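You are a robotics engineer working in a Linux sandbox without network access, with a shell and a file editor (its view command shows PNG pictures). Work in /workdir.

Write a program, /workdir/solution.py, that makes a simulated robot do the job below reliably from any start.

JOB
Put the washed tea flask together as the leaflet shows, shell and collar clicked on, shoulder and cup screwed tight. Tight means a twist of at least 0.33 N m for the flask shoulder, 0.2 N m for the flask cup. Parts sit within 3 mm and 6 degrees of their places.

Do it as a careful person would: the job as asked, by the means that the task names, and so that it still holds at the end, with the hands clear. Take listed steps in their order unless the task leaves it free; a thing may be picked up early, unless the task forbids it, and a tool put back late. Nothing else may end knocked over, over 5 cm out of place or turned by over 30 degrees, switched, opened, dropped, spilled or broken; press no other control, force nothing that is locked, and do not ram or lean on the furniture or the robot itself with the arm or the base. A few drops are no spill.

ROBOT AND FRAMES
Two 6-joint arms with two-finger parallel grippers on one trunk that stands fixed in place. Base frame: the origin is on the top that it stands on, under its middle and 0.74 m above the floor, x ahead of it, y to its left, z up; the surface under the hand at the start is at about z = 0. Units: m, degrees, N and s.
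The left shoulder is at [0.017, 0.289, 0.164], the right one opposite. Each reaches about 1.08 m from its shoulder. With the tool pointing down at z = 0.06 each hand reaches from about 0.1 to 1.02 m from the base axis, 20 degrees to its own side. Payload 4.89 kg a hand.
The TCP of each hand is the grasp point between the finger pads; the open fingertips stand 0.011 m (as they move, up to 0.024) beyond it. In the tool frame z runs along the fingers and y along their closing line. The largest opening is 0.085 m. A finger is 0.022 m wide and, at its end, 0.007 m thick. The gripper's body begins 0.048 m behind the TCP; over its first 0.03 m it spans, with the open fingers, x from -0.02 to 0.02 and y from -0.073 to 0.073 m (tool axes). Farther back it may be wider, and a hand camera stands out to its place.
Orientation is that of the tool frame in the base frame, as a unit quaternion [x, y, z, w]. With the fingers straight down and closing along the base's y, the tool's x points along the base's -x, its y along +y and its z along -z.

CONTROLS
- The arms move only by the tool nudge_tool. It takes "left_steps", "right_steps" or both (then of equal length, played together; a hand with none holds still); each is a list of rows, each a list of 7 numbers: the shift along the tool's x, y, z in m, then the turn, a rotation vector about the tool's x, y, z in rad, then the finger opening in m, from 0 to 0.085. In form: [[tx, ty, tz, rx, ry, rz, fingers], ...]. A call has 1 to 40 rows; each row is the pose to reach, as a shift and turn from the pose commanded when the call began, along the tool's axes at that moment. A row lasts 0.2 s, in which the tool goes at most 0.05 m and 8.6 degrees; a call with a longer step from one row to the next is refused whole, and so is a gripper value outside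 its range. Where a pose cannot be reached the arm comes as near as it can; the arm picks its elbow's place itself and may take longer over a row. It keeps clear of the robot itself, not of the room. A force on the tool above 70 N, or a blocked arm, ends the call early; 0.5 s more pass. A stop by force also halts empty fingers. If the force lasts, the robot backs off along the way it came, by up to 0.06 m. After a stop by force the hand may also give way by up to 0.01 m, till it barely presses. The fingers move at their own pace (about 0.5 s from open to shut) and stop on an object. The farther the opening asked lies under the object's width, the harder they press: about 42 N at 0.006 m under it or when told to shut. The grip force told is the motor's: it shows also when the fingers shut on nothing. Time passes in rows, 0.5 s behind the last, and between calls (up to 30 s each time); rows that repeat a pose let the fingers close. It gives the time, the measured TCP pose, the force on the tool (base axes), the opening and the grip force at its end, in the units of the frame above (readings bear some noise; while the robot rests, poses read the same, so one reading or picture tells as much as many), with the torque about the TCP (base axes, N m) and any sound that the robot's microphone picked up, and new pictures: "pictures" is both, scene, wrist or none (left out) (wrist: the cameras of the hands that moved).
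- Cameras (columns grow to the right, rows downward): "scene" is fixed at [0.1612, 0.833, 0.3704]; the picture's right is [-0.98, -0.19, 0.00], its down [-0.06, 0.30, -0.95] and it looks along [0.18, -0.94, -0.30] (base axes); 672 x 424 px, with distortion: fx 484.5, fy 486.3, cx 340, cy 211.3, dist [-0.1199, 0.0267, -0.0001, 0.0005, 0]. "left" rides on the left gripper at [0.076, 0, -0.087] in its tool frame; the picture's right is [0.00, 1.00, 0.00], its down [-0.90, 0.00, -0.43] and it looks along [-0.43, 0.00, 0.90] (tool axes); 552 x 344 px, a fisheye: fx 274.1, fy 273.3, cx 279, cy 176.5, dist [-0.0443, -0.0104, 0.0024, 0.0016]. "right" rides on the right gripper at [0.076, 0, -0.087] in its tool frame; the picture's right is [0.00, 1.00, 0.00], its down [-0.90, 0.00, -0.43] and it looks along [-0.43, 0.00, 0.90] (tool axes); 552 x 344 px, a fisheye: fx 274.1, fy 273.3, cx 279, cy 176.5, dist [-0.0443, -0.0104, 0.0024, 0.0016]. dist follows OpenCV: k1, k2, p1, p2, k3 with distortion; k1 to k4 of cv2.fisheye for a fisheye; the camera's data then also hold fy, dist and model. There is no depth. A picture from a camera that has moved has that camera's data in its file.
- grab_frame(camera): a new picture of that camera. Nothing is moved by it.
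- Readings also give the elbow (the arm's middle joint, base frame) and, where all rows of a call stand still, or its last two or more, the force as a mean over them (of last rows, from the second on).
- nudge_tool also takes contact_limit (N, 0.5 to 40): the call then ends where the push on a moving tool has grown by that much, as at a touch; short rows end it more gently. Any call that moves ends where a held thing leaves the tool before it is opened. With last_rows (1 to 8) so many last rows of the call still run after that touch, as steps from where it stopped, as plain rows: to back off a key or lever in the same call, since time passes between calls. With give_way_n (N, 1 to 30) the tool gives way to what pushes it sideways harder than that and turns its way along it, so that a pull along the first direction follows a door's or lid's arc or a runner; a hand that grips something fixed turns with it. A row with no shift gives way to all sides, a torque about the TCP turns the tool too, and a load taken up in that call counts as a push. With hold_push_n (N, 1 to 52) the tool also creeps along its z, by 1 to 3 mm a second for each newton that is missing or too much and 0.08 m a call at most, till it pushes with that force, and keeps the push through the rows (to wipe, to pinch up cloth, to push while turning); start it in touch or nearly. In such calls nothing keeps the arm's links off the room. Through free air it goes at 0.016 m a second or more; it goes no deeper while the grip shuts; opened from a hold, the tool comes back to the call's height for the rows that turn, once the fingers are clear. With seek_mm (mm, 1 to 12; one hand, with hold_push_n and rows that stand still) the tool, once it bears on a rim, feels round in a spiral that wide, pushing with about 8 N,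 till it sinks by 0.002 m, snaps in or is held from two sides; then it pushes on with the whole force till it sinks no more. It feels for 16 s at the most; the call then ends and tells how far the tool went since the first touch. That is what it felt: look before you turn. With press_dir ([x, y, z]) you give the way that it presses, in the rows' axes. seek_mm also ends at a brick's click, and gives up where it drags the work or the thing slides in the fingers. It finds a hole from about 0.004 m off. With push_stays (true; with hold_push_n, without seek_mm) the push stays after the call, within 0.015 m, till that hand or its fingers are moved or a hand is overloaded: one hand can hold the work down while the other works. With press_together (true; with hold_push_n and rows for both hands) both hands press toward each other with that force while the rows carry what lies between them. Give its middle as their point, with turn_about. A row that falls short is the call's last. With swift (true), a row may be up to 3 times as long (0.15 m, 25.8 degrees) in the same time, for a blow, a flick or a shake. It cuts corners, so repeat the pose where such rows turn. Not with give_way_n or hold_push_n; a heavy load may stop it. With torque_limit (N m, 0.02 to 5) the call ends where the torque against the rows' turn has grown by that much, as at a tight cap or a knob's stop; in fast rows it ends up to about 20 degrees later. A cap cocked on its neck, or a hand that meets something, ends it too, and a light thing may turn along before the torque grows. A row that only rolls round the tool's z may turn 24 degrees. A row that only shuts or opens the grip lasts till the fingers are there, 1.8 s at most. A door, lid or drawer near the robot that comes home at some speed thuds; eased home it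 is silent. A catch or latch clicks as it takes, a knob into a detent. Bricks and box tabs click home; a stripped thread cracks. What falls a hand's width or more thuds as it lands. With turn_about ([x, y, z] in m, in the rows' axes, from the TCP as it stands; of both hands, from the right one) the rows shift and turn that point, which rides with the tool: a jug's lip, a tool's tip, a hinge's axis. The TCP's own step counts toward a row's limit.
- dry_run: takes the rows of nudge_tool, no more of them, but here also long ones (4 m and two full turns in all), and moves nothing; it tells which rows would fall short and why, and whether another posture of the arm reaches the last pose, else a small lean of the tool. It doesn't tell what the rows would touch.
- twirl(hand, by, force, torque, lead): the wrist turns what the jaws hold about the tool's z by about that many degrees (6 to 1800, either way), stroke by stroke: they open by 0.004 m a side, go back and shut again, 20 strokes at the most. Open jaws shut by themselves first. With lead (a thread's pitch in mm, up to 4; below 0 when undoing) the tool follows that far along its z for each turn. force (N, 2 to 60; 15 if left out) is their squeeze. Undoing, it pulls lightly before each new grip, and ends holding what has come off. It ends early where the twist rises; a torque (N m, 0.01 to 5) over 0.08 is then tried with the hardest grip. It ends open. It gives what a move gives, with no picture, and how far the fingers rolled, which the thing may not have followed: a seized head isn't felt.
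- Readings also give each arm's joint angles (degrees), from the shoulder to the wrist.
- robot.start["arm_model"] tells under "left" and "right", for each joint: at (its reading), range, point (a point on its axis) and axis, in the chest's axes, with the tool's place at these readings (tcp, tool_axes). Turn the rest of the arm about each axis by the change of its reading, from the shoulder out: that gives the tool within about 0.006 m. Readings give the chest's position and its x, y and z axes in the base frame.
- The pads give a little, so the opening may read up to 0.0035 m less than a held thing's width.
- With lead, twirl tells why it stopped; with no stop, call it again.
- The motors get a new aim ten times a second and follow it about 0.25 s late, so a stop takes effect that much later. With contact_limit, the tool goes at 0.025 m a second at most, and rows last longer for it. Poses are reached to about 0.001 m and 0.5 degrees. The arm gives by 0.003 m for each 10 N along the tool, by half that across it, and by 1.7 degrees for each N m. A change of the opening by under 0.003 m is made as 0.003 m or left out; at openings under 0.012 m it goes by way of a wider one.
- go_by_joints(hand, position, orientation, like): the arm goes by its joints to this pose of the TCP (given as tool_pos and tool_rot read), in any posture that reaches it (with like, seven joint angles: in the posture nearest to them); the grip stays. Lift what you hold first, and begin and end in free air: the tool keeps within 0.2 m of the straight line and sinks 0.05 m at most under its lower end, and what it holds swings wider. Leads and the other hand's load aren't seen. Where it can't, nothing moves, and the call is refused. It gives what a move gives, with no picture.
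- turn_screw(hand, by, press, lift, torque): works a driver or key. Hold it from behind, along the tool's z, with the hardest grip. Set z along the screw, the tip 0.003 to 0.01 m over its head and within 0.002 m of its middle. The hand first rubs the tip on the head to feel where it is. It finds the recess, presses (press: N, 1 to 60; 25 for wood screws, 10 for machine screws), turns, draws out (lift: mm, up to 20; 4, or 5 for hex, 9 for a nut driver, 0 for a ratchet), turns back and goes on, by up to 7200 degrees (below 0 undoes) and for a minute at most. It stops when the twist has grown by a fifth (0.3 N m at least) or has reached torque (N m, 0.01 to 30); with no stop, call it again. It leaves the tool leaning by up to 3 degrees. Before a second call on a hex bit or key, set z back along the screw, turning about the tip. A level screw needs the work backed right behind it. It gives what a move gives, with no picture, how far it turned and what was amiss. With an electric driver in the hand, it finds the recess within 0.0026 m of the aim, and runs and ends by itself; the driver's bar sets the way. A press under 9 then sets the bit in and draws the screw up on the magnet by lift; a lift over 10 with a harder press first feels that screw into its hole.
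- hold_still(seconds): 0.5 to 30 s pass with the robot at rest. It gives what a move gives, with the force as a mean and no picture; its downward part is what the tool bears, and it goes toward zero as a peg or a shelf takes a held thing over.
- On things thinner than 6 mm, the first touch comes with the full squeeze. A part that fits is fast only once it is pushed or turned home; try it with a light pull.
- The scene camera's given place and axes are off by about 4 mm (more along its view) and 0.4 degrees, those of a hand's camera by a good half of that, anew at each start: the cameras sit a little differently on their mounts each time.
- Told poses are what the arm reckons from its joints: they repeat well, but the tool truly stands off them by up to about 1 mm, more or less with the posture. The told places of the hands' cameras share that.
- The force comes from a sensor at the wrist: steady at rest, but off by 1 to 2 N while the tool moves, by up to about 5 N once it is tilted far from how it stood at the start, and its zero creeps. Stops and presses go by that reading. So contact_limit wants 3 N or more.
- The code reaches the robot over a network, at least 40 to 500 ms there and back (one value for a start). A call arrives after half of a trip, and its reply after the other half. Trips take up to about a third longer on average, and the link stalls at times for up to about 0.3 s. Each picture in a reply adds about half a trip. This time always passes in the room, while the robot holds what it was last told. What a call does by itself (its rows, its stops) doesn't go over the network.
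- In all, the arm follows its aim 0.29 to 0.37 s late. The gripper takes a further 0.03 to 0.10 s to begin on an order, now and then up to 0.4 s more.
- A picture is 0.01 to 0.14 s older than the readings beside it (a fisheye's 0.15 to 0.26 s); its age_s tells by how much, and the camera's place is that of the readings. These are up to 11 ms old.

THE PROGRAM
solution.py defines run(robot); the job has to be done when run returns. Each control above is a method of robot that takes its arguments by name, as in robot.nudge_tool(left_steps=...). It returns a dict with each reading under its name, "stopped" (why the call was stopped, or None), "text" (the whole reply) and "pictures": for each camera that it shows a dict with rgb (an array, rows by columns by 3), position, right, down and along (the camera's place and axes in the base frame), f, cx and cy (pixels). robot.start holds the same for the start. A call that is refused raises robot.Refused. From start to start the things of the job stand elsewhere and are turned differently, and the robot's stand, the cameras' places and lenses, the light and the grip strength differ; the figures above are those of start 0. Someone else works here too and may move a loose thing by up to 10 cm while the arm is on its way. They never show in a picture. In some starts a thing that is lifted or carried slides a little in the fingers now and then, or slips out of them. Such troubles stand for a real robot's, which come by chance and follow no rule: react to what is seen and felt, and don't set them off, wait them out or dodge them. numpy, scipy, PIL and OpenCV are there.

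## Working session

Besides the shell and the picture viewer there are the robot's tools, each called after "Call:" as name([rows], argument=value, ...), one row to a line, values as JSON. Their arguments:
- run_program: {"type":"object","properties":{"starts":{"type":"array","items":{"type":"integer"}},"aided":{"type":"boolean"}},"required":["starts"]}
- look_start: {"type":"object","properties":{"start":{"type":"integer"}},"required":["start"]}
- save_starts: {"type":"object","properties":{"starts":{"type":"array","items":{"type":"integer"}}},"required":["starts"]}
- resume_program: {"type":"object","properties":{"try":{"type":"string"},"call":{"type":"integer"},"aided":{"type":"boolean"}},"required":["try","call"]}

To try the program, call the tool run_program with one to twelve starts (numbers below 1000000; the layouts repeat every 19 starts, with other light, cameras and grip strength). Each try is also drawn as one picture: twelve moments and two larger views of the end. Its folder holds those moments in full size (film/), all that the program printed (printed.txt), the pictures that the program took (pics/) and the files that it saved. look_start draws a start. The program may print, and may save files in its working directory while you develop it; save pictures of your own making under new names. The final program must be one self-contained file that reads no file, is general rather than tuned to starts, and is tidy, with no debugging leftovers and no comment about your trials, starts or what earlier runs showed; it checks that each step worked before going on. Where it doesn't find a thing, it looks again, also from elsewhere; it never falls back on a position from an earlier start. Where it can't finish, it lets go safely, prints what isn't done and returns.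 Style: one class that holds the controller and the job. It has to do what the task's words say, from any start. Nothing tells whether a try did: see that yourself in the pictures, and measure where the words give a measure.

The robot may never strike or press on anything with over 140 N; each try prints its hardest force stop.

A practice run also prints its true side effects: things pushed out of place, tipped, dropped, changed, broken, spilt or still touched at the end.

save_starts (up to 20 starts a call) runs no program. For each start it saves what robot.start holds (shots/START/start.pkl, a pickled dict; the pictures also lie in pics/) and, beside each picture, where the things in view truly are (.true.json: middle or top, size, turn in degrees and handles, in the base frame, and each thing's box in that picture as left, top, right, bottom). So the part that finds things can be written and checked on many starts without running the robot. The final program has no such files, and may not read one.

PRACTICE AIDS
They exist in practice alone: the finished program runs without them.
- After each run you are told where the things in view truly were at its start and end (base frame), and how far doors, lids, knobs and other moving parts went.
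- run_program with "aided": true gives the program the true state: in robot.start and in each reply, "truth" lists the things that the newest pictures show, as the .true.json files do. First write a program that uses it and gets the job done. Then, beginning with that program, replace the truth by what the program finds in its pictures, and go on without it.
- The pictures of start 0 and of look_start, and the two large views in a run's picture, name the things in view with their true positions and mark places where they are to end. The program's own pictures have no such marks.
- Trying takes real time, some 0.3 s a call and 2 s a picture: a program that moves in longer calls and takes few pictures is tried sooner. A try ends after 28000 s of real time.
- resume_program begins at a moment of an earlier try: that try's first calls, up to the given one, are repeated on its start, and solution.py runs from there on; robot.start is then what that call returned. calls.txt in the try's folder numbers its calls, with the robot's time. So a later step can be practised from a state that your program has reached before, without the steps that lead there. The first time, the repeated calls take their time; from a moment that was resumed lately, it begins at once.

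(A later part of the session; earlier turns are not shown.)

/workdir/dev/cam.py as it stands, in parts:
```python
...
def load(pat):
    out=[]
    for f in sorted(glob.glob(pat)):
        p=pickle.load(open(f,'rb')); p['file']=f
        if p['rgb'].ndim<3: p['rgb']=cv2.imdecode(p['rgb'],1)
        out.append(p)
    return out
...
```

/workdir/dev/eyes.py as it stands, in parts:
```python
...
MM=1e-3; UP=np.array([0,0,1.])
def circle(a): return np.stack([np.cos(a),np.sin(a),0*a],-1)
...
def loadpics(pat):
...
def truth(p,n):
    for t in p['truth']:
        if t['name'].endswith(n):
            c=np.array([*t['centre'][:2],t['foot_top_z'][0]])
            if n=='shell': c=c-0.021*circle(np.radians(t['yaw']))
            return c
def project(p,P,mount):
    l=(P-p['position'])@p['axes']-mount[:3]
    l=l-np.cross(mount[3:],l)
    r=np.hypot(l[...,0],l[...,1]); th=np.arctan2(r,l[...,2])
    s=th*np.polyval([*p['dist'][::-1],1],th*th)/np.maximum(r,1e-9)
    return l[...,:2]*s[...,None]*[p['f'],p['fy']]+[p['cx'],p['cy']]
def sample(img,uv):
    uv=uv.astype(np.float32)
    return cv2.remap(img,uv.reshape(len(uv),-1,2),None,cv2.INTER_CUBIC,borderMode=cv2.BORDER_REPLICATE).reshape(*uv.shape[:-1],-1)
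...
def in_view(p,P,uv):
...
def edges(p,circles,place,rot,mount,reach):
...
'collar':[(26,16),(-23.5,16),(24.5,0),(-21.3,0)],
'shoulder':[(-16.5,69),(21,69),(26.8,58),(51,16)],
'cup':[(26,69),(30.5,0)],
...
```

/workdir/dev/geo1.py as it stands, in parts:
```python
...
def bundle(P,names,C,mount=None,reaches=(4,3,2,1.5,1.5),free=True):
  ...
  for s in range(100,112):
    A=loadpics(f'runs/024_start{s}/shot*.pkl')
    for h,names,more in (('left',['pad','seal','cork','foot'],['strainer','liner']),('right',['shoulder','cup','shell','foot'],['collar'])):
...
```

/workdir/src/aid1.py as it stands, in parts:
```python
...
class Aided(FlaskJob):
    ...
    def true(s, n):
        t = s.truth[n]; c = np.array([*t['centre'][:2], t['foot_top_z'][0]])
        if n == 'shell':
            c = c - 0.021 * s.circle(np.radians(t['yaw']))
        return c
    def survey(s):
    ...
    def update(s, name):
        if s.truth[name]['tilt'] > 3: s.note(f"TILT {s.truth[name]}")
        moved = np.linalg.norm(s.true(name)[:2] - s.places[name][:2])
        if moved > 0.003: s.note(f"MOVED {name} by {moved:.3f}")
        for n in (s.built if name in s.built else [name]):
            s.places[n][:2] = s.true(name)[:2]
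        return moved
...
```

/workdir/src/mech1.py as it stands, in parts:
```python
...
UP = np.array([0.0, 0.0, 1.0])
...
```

View /workdir/view/m.png

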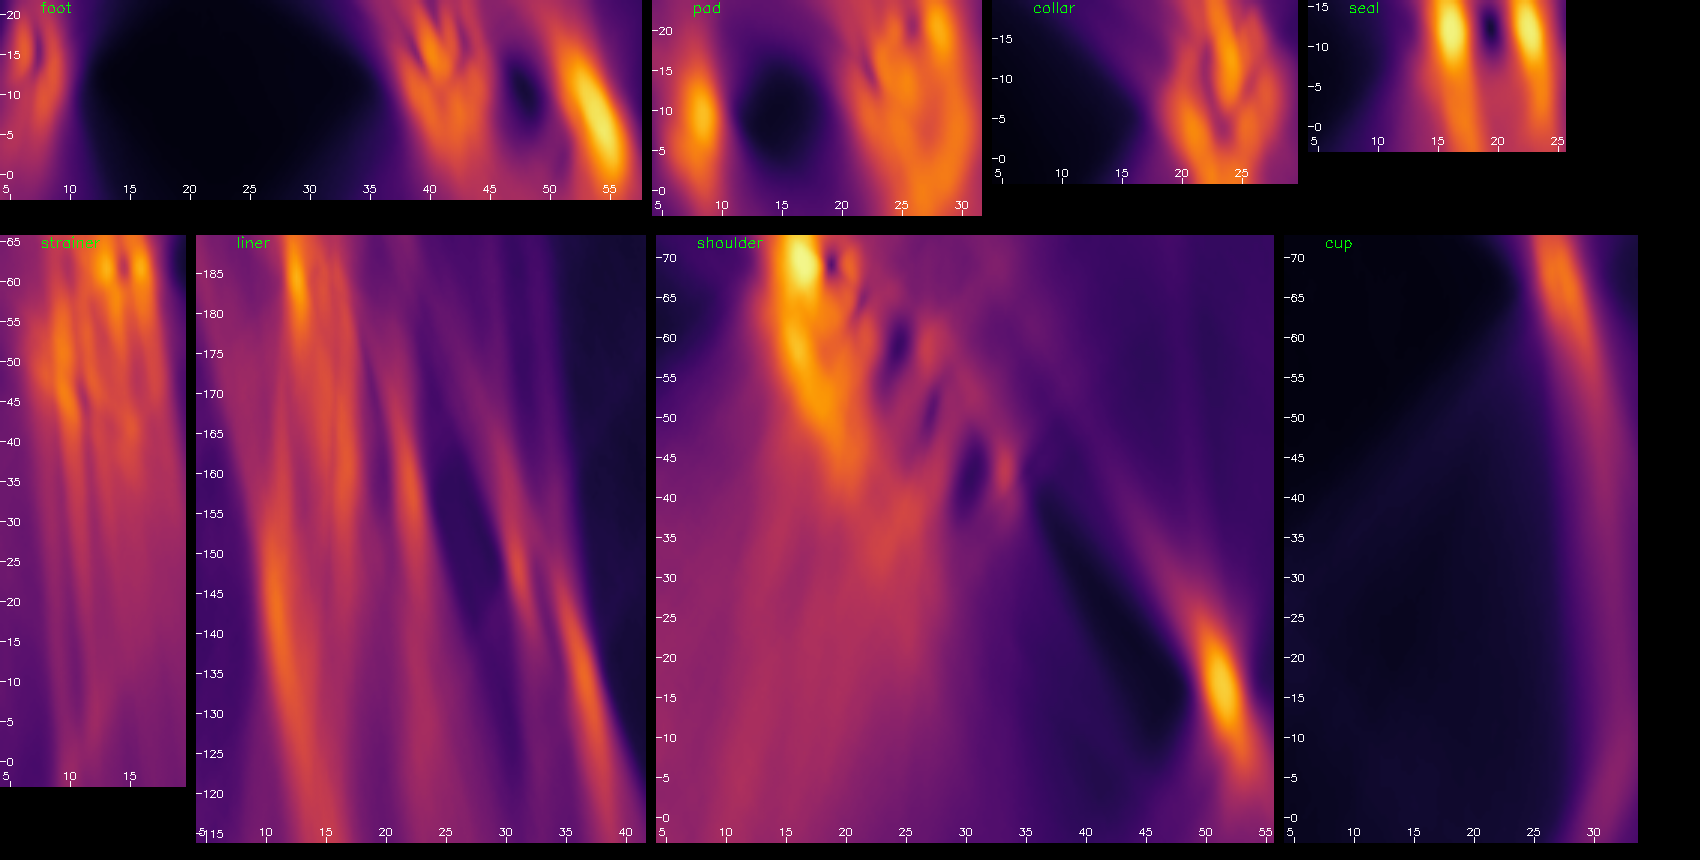

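```bash
cd /workdir; cat > /tmp/m3.py <<'E'
import sys; sys.path.insert(0,'dev')
from eyes import *
G=pickle.load(open('dev/geo1.pkl','rb'))
rows=[]
for s in (101,104):
  A=loadpics(f'runs/024_start{s}/shot*locate*.pkl')
  for names in (('foot','collar','pad'),('liner','cup','strainer')):
    row=[]
    for n in names:
        for p in [p for p in A if p['tag']=='locate_'+n][:2]:
            m,pl,use=G[s,p['cam']]
            R={'foot':60,'collar':31,'pad':33,'liner':36,'cup':36,'strainer':20}[n]*MM; z={'foot':10,'collar':12,'pad':16,'liner':185,'cup':66,'strainer':62}[n]*MM
            g=np.linspace(-R,R,270); X,Y=np.meshgrid(g,g)
            uv=project(p,pl[n]+np.stack([X,-Y,0*X+z],-1),m)
            im=sample(p['rgb'].astype(np.float32),uv)
            im=np.clip(im/np.percentile(im,99.5),0,1)**0.7*255
            row.append(im.astype(np.uint8)[...,::-1])
    rows.append(np.hstack(row))
cv2.imwrite('view/m.png',np.vstack(rows))
E
python /tmp/m3.py
```

```text
(no output)
```

View /workdir/view/m.png

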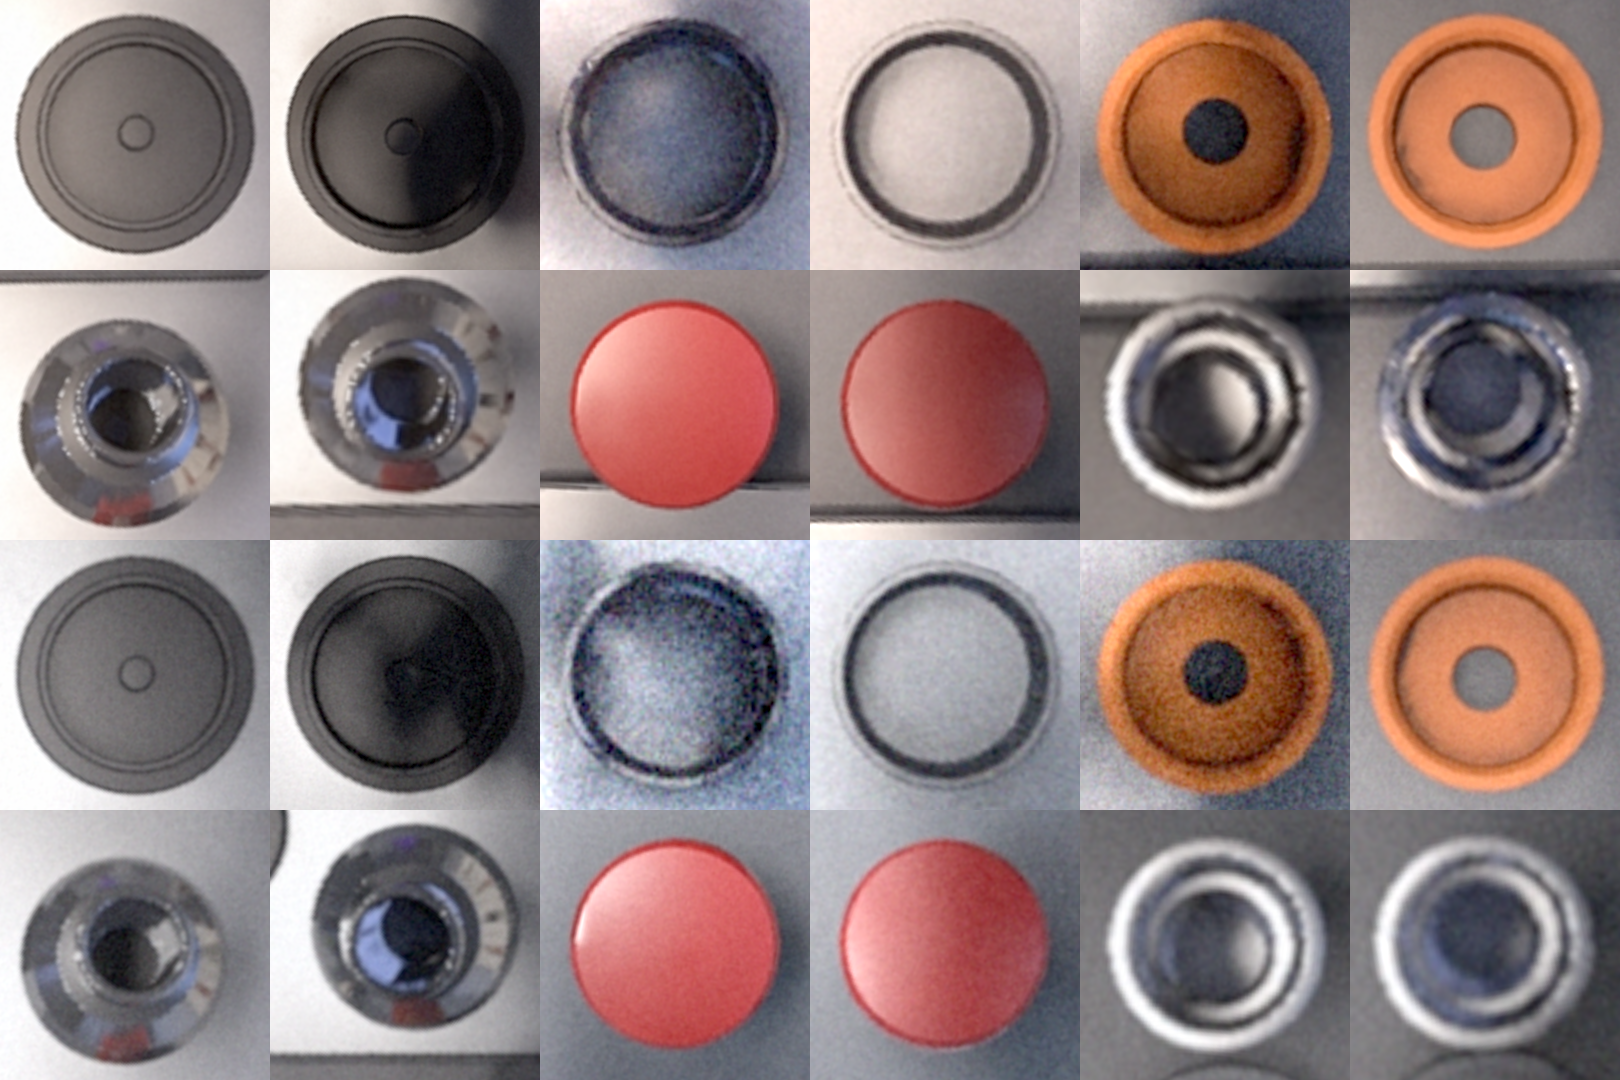

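```bash
cd /workdir; cat > dev/refine1.py <<'E'
# joint refinement of circle radii and heights, alternating with per-run bundles
import sys; sys.path.insert(0,'dev')
from eyes import *
from geo1 import bundle, I
from scipy.optimize import least_squares
C={'seal':[(22.5,12),(-16.1,12)],
'pad':[(28,20),(-23.3,20),(-8.3,9.5),(28,0)],
'cork':[(16.4,31)],
'strainer':[(15.7,62),(-13,62)],
'foot':[(54,0),(54,7),(-40,16)],
'collar':[(26,16),(-23.5,16),(25,0),(-22,0)],
'shoulder':[(-16.3,69),(20.6,69),(26.8,58),(51.2,16)],
'cup':[(27.6,67),(30.5,0)],
'shell':[(-43.9,135),(46.5,135)],
'liner':[(15.7,185),(-12.6,185),(22.2,157),(36.7,134)]}
D={s:loadpics(f'runs/024_start{s}/shot*.pkl') for s in range(100,112)}
G=pickle.load(open('dev/geo1.pkl','rb'))
for it in range(3):
    obs={}
    for s,A in D.items():
        for h,names,more in (('left',['pad','seal','cork','foot'],['strainer','liner']),('right',['shoulder','cup','shell','foot'],['collar'])):
            P=[p for p in A if p['cam']==h]
            m,pl,use,med,d=bundle(P,names,C,G[s,h][0],(3,2,1.5,1.5))
            m2,pl2,use2,_,d2=bundle(P,more,C,m,(2,2,1.5),False)
            pl.update(pl2); use.update(use2)
            G[s,h]=(m,pl,{n:[p['file'] for p in v] for n,v in use.items()})
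            for n in pl:
                for p in use[n]:
                    obs.setdefault(n,[]).append((p,pl[n],m,edges(p,np.array(C[n])*MM,pl[n],I,m,1.5)))
    print('iter',it,'mean mount',np.mean([v[0][:3] for v in G.values()],0)*1e3,np.degrees(np.mean([v[0][3:] for v in G.values()],0)))
    for n,O in obs.items():
        txt=''
        for k,(r,z) in enumerate(C[n]):
            def res(x,w=True):
                out=[]
                for p,pl,m,e in O:
                    j=e['circle']==k
                    own=e['own'][j].copy(); own[:,:2]*=abs(x[0]/r); own[:,2]=x[1]*MM
                    out.append(((project(p,own+pl,m)-e['at'][j])*e['normal'][j]).sum(1)*(e['weight'][j] if w else 1))
                return np.concatenate(out)
            fixz=abs(z-C[n][0][1])<0.01 and n not in('foot','cup') or z==0
            s=least_squares(lambda x:np.r_[res(x),(x[1]-z)*(100 if fixz else 0.3)],[r,z],loss='cauchy',f_scale=0.3,diff_step=None)
            W=np.concatenate([e['weight'][e['circle']==k] for _,_,_,e in O])
            txt+=f' ({s.x[0]:.2f},{s.x[1]:.1f}) n{len(W)} w{W.mean():.2f} e{np.median(np.abs(res(s.x,False))[W>0.3]):.2f}'
            C[n][k]=(round(s.x[0],2),round(s.x[1],1) if not fixz else z)
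        if it==2: print(n,txt)
pickle.dump(G,open('dev/geo2.pkl','wb'))
E
time python dev/refine1.py
```

```text
iter 0 mean mount [ 0.76 -0.47 -0.63] [-0.09  0.11 -0.03]
iter 1 mean mount [ 0.76 -0.46 -0.66] [-0.09  0.11 -0.03]
iter 2 mean mount [ 0.76 -0.45 -0.66] [-0.09  0.11 -0.03]
pad  (27.95,20.0) n2831 w0.96 e0.18 (-24.27,20.0) n2834 w0.85 e0.35 (-8.48,9.1) n2859 w0.97 e0.18 (27.71,0.0) n1026 w0.96 e0.22
seal  (22.50,12.0) n2684 w0.99 e0.14 (-16.18,12.0) n2685 w0.99 e0.16
cork  (16.39,31.0) n2195 w0.94 e0.17
foot  (53.30,0.0) n820 w0.99 e0.16 (53.89,7.7) n3999 w0.98 e0.20 (-40.40,15.0) n3970 w0.92 e0.35
strainer  (15.79,62.0) n2080 w0.95 e0.35 (-13.14,62.0) n2092 w0.95 e0.37
liner  (15.69,185.0) n995 w0.86 e0.64 (-12.57,185.0) n994 w0.94 e0.35 (21.97,158.3) n855 w0.88 e0.30 (36.40,134.8) n1037 w0.83 e0.22
shoulder  (-16.50,69.0) n2176 w0.99 e0.20 (20.39,69.0) n2174 w0.86 e0.37 (26.84,57.9) n1973 w0.74 e0.33 (51.28,16.2) n2059 w0.98 e0.12
cup  (27.74,66.5) n1603 w0.92 e0.35 (30.07,0.0) n737 w0.82 e0.21
shell  (-43.87,135.0) n1535 w0.95 e0.19 (46.78,133.8) n1529 w0.91 e0.32
collar  (26.07,16.0) n2991 w0.76 e0.43 (-23.45,15.4) n2983 w0.92 e0.24 (24.83,0.0) n1006 w0.97 e0.21 (-21.37,1.3) n1894 w0.93 e0.22
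real	1m32.155s
user	2m25.655s
sys	0m1.533s
```

```bash
cd /workdir; cat > dev/det1.py <<'E'
import sys; sys.path.insert(0,'dev')
from eyes import *
from scipy.ndimage import maximum_filter
R={'foot':[(53.9,7.7),(-40.4,15)],
'shoulder':[(-16.5,69),(51.3,16)],
'shell':[(-43.9,135),(46.7,134)],
'pad':[(28,20),(-8.5,9)],
'cup':[(27.7,66.5)],
'seal':[(22.5,12),(-16.2,12)],
'cork':[(16.4,31)],
'liner':[(-12.6,185),(22,158),(36.4,135)],
'strainer':[(15.8,62),(-13.1,62)],
'collar':[(-23.5,15.5),(26,16),(-21.4,1.3)]}
CELL=0.0015
def score(P,n,mounts,tol):
    X,Y=np.meshgrid(np.arange(0.08,0.64,CELL),np.arange(-0.6,0.6,CELL),indexing='ij')
    tot=0; seen=0
    for p in P:
        S=0;V=0
        for r,z in R[n]:
            pts=np.stack([X,Y,0*X+z*MM+0.003],-1)
            uv=project(p,pts,mounts[p['cam']])
            ok=in_view(p,pts,uv)&(np.linalg.norm(pts[...,:2]-p['position'][:2],axis=-1)<1.0*(p['position'][2]-z*MM))
            im=sample(np.sqrt(p['image']+10),uv)
            gx,gy=np.gradient(im,axis=(0,1))
            t=((gx+1j*gy)**2).sum(-1); t=ok*t/(np.abs(t)+0.3**2)
            k=int(abs(r)*MM/CELL)+3; a=np.arange(-k,k+1); d=a[:,None]+1j*a
            ring=np.exp(-(np.abs(d)-abs(r)*MM/CELL)**2/(2*0.6**2)); ring/=ring.sum()
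            T=ring*np.exp(2j*np.angle(d))
            f=lambda a,b:cv2.filter2D(a.astype(np.float32),-1,b.astype(np.float32),borderType=0)
            S=S+f(t.real,T.real)+f(t.imag,T.imag); V=V+f(ok,ring)
        tot=tot+maximum_filter(S,tol)/len(R[n]); seen=seen+V/len(R[n])
    return X,Y,tot/(seen+0.5)
if __name__=='__main__':
  G=pickle.load(open('dev/geo2.pkl','rb'))
  for s in range(100,112):
    P=loadpics(f'runs/024_start{s}/shot*survey.pkl')
    txt=''
    for n in R:
        X,Y,S=score(P,n,{'left':np.zeros(6),'right':np.zeros(6)},5)
        t=[truth(p,n) for p in P if truth(p,n) is not None][-1]
        near=np.hypot(X-t[0],Y-t[1])<0.01
        far=np.hypot(X-t[0],Y-t[1])>0.015
        i=np.unravel_index(np.argmax(S*far),S.shape)
        who=min(R,key=lambda m:np.linalg.norm([truth(p,m) for p in P if truth(p,m) is not None][-1][:2]-[X[i],Y[i]]))
        dd=np.linalg.norm([truth(p,who) for p in P if truth(p,who) is not None][-1][:2]-[X[i],Y[i]])
        txt+=f' {n[:4]} {S[near].max():.2f}/{S[i]:.2f}'+(who[:4] if dd<0.04 else '?')
    print(s,txt,flush=True)
E
time python dev/det1.py
```

```text
100  foot 0.71/0.43foot shou 0.85/0.45foot shel 0.81/0.25shel pad 0.83/0.37? cup 0.75/0.55? seal 0.89/0.57? cork 0.77/0.71seal line 0.40/0.31shou stra 0.60/0.73shou coll 0.69/0.71pad
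101  foot 0.79/0.42foot shou 0.85/0.47foot shel 0.76/0.33? pad 0.84/0.36seal cup 0.80/0.59shou seal 0.82/0.57coll cork 0.82/0.74seal line 0.39/0.37? stra 0.61/0.70shou coll 0.68/0.67pad
102  foot 0.75/0.50foot shou 0.80/0.45foot shel 0.74/0.38shel pad 0.81/0.35seal cup 0.72/0.57? seal 0.85/0.54coll cork 0.81/0.80seal line 0.25/0.29pad stra 0.62/0.69shou coll 0.66/0.67pad
103  foot 0.75/0.41shou shou 0.85/0.40foot shel 0.77/0.27shel pad 0.84/0.40? cup 0.73/0.53? seal 0.88/0.60? cork 0.77/0.67shou line 0.42/0.23foot stra 0.54/0.72shou coll 0.66/0.69pad
104  foot 0.77/0.42foot shou 0.84/0.47foot shel 0.76/0.28? pad 0.83/0.37? cup 0.77/0.55shou seal 0.86/0.56coll cork 0.77/0.78seal line 0.32/0.29foot stra 0.60/0.82shou coll 0.68/0.68seal
105  foot 0.78/0.43foot shou 0.84/0.50foot shel 0.82/0.27shel pad 0.84/0.45? cup 0.78/0.58? seal 0.89/0.62? cork 0.77/0.69? line 0.42/0.28? stra 0.49/0.84shou coll 0.67/0.68pad
106  foot 0.79/0.46foot shou 0.86/0.46foot shel 0.81/0.31shel pad 0.84/0.40seal cup 0.77/0.58shou seal 0.87/0.56coll cork 0.84/0.78seal line 0.16/0.28? stra 0.73/0.82shou coll 0.68/0.68seal
107  foot 0.77/0.44foot shou 0.85/0.43foot shel 0.77/0.29? pad 0.85/0.39? cup 0.65/0.56? seal 0.88/0.63? cork 0.83/0.67seal line 0.35/0.28? stra 0.69/0.76shou coll 0.67/0.69pad
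108  foot 0.64/0.40foot shou 0.81/0.43foot shel 0.81/0.28shel pad 0.75/0.36? cup 0.80/0.56? seal 0.81/0.60? cork 0.77/0.81seal line 0.44/0.34shou stra 0.64/0.74shou coll 0.66/0.66pad
109  foot 0.77/0.39foot shou 0.84/0.44foot shel 0.80/0.31shel pad 0.83/0.38? cup 0.77/0.57shou seal 0.84/0.55coll cork 0.68/0.79seal line 0.29/0.32shou stra 0.39/0.75shou coll 0.67/0.65pad
110  foot 0.73/0.46shou shou 0.84/0.39foot shel 0.77/0.31? pad 0.83/0.36coll cup 0.68/0.58shou seal 0.88/0.55coll cork 0.78/0.81seal line 0.36/0.31? stra 0.62/0.83shou coll 0.65/0.68seal
111  foot 0.78/0.46foot shou 0.85/0.46foot shel 0.78/0.31shel pad 0.84/0.38? cup 0.74/0.58shou seal 0.83/0.59coll cork 0.81/0.77seal line 0.14/0.29shou stra 0.74/0.80shou coll 0.69/0.67pad
real	4m56.830s
user	4m56.331s
sys	0m12.401s
```

```bash
cd /workdir; cat > /tmp/m4.py <<'E'
import sys; sys.path.insert(0,'dev')
from eyes import *
G=pickle.load(open('dev/geo2.pkl','rb'))
rows=[]
for s in (106,111,102,100,109):
    A=loadpics(f'runs/024_start{s}/shot*survey.pkl')
    row=[]
    t=G[s,'left'][1]['liner']; print(s,t*1e3)
    for p in A[:4]+A[5:7]:
        uv=project(p,t+0.11*UP,G[s,p['cam']][0])
        im=cv2.getRectSubPix(p['rgb'],(130,100),tuple(map(float,np.clip(uv,[65,50],[487,294]))))
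        row.append(cv2.resize(im,None,fx=2,fy=2,interpolation=cv2.INTER_CUBIC)[...,::-1])
    rows.append(np.hstack(row))
cv2.imwrite('view/m.png',np.vstack(rows))
E
python /tmp/m4.py; python - <<'E'
import json,glob,numpy as np
for s in range(19):
    T={}
    for f in glob.glob(f'/workdir/shots/{s}/pics/*.true.json'):
        d=json.load(open(f)); d=d if isinstance(d,list) else d.get('things',d)
        for t in d: T[t['name'].split()[-1]]=t
    if 'liner' in T: print(s,T['liner']['centre'][:2],T['liner']['foot_top_z'][0],end=' | ')
E
```

```text
106 [470.9  -17.49   0.  ]
111 [488.5    8.13   0.  ]
102 [502.7  -40.95   0.  ]
100 [514.14 124.14   4.  ]
109 [481.3  196.03   4.  ]
0 [0.457, -0.023] 0.0 | 1 [0.365, 0.051] 0.004 | 2 [0.495, 0.21] 0.004 | 3 [0.315, 0.13] 0.004 | 4 [0.517, 0.025] 0.0 | 5 [0.514, 0.124] 0.004 | 6 [0.472, 0.059] 0.0 | 7 [0.503, -0.04] 0.0 | 8 [0.415, 0.13] 0.004 | 9 [0.435, -0.015] 0.0 | 10 [0.415, 0.144] 0.004 | 11 [0.47, -0.019] 0.0 | 12 [0.504, -0.072] 0.0 | 13 [0.35, 0.146] 0.004 | 14 [0.481, 0.196] 0.004 | 15 [0.409, 0.038] 0.004 | 16 [0.489, 0.008] 0.0 | 17 [0.505, 0.044] 0.004 | 18 [0.484, -0.081] 0.0 | 
```

View /workdir/view/m.png

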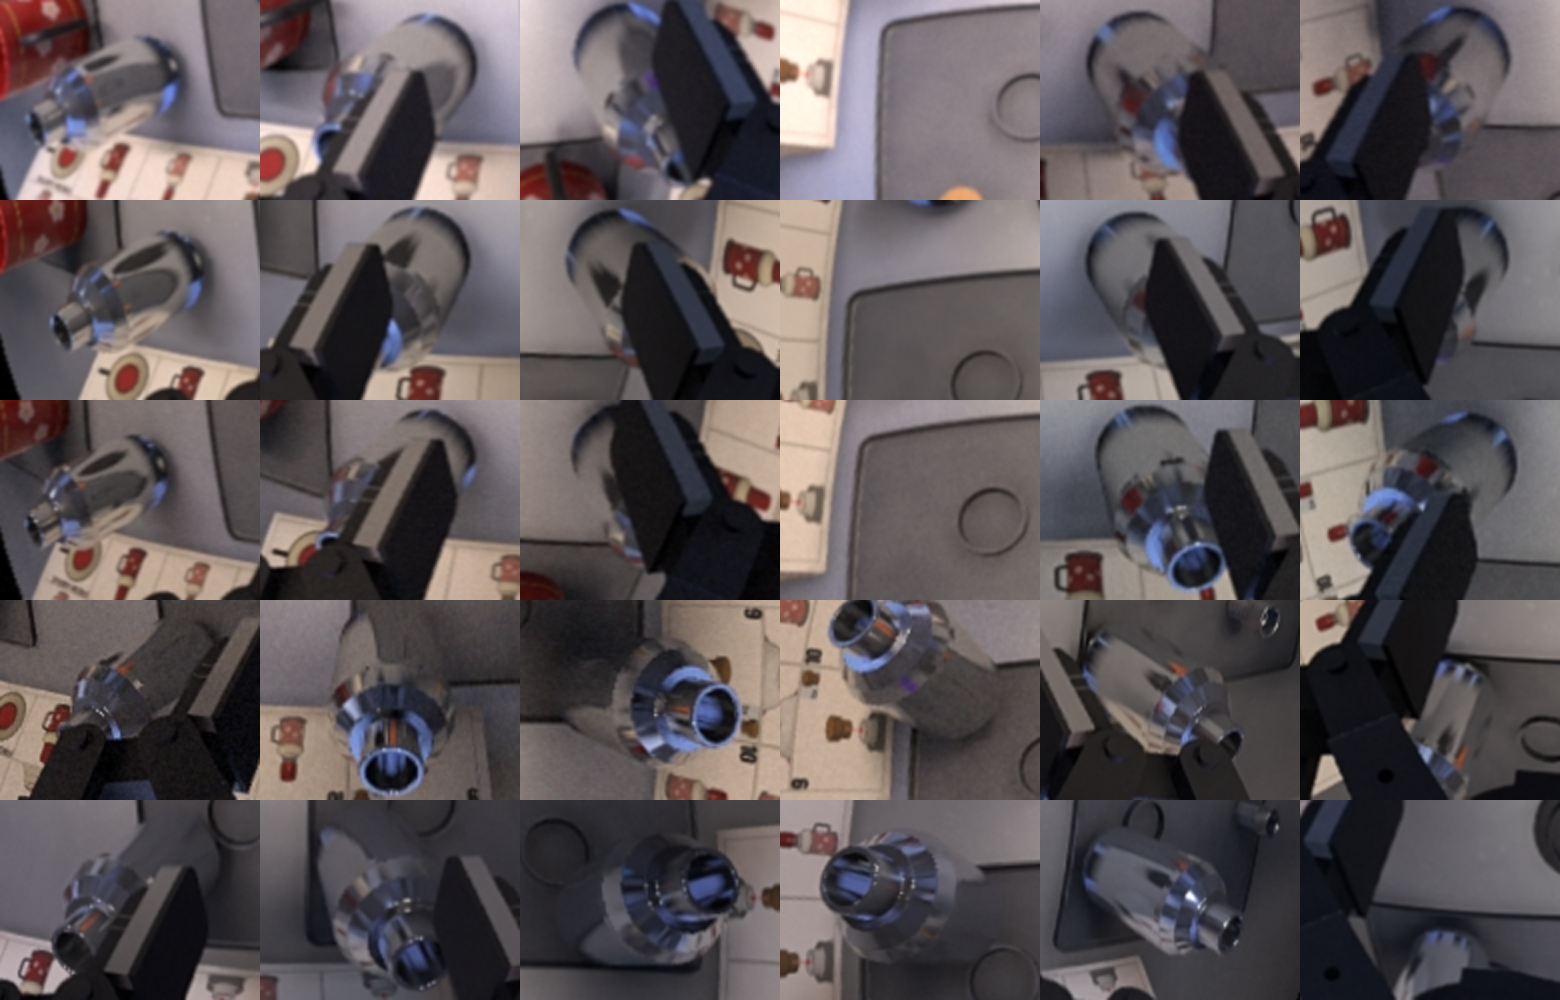

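```bash
cd /workdir; cat > /tmp/c1.py <<'E'
import sys; sys.path.insert(0,'dev')
from eyes import *
G=pickle.load(open('dev/geo2.pkl','rb'))
F={'foot':(47,8),'pad':(26,20),'seal':(19.3,12),'cork':(9,31),'strainer':(14.5,62),'collar':(24.5,14),'shoulder':(42,28),'cup':(15,69),'shell':(45.2,135),'liner':(29,146)}
out={}
for s in range(100,112):
    A={p['file']:p for p in loadpics(f'runs/024_start{s}/shot*.pkl')}
    for h in ('left','right'):
        m,pl,use=G[s,h]
        for n in pl:
            for f in use[n]:
                p=A[f]; P=pl[n]+F[n][0]*MM*circle(np.arange(24)*np.pi/12)+F[n][1]*MM*UP
                uv=project(p,P,m); ok=in_view(p,P,uv)
                if ok.mean()<0.7: continue
                c=sample(p['image'],uv[None])[0][ok]+3
                l=np.log(c); out.setdefault(n,[]).append([np.median(l[:,0]-l[:,1]),np.median(l[:,1]-l[:,2]),np.median(c.mean(1))])
for n,v in out.items(): print(n,len(v),*np.percentile(v,[0,5,50,95,100],axis=0).T)
E
python /tmp/c1.py; grep -o "start\b.*" /dev/null; sed -n 1,12p runs/021_start5/calls.txt | cut -c1-200
```

```text
pad 114 [0.48 0.51 0.58 0.67 0.69] [0.32 0.34 0.44 0.61 0.75] [ 32.63  40.91 124.38 155.64 168.72]
seal 110 [-0.08 -0.03  0.05  0.11  0.11] [-0.15 -0.07  0.05  0.09  0.12] [ 65.95  86.63 200.87 255.1  258.12]
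cork 90 [0.19 0.26 0.34 0.37 0.4 ] [0.26 0.32 0.41 0.46 0.5 ] [ 33.08  44.86 109.52 153.43 171.91]
foot 161 [-0.01  0.02  0.09  0.12  0.13] [-0.1  -0.06  0.03  0.1   0.13] [ 37.36  44.08  66.25  99.74 135.3 ]
strainer 86 [-0.12 -0.1   0.03  0.07  0.08] [-0.33 -0.24 -0.03  0.04  0.06] [ 45.28  59.63 135.66 237.61 256.45]
liner 42 [-0.    0.01  0.06  0.09  0.1 ] [-0.23 -0.14 -0.03  0.02  0.03] [ 54.29  55.6   75.48 100.66 112.35]
shoulder 89 [0.02 0.04 0.09 0.14 0.15] [-0.05  0.01  0.09  0.15  0.19] [ 90.67 113.78 162.52 211.46 243.43]
cup 68 [0.4  0.87 1.26 1.51 1.55] [-0.27 -0.14  0.    0.1   0.12] [ 32.68  43.67  71.21 110.94 194.63]
shell 62 [0.55 0.61 0.86 0.99 1.05] [-0.16 -0.11 -0.01  0.06  0.08] [ 46.83  56.36  83.96 112.78 118.04]
collar 117 [-0.05 -0.01  0.04  0.11  0.12] [-0.24 -0.16 -0.02  0.05  0.08] [21.4  24.53 61.46 86.48 99.43]
1 1.3 s nudge_tool
2 2.9 s nudge_tool
3 5.4 s nudge_tool
4 7.6 s nudge_tool
5 9.7 s nudge_tool
6 10.9 s nudge_tool
7 11.0 s grab_frame
8 14.0 s nudge_tool
9 15.2 s nudge_tool
10 15.3 s grab_frame
11 19.6 s nudge_tool
12 20.7 s nudge_tool
```

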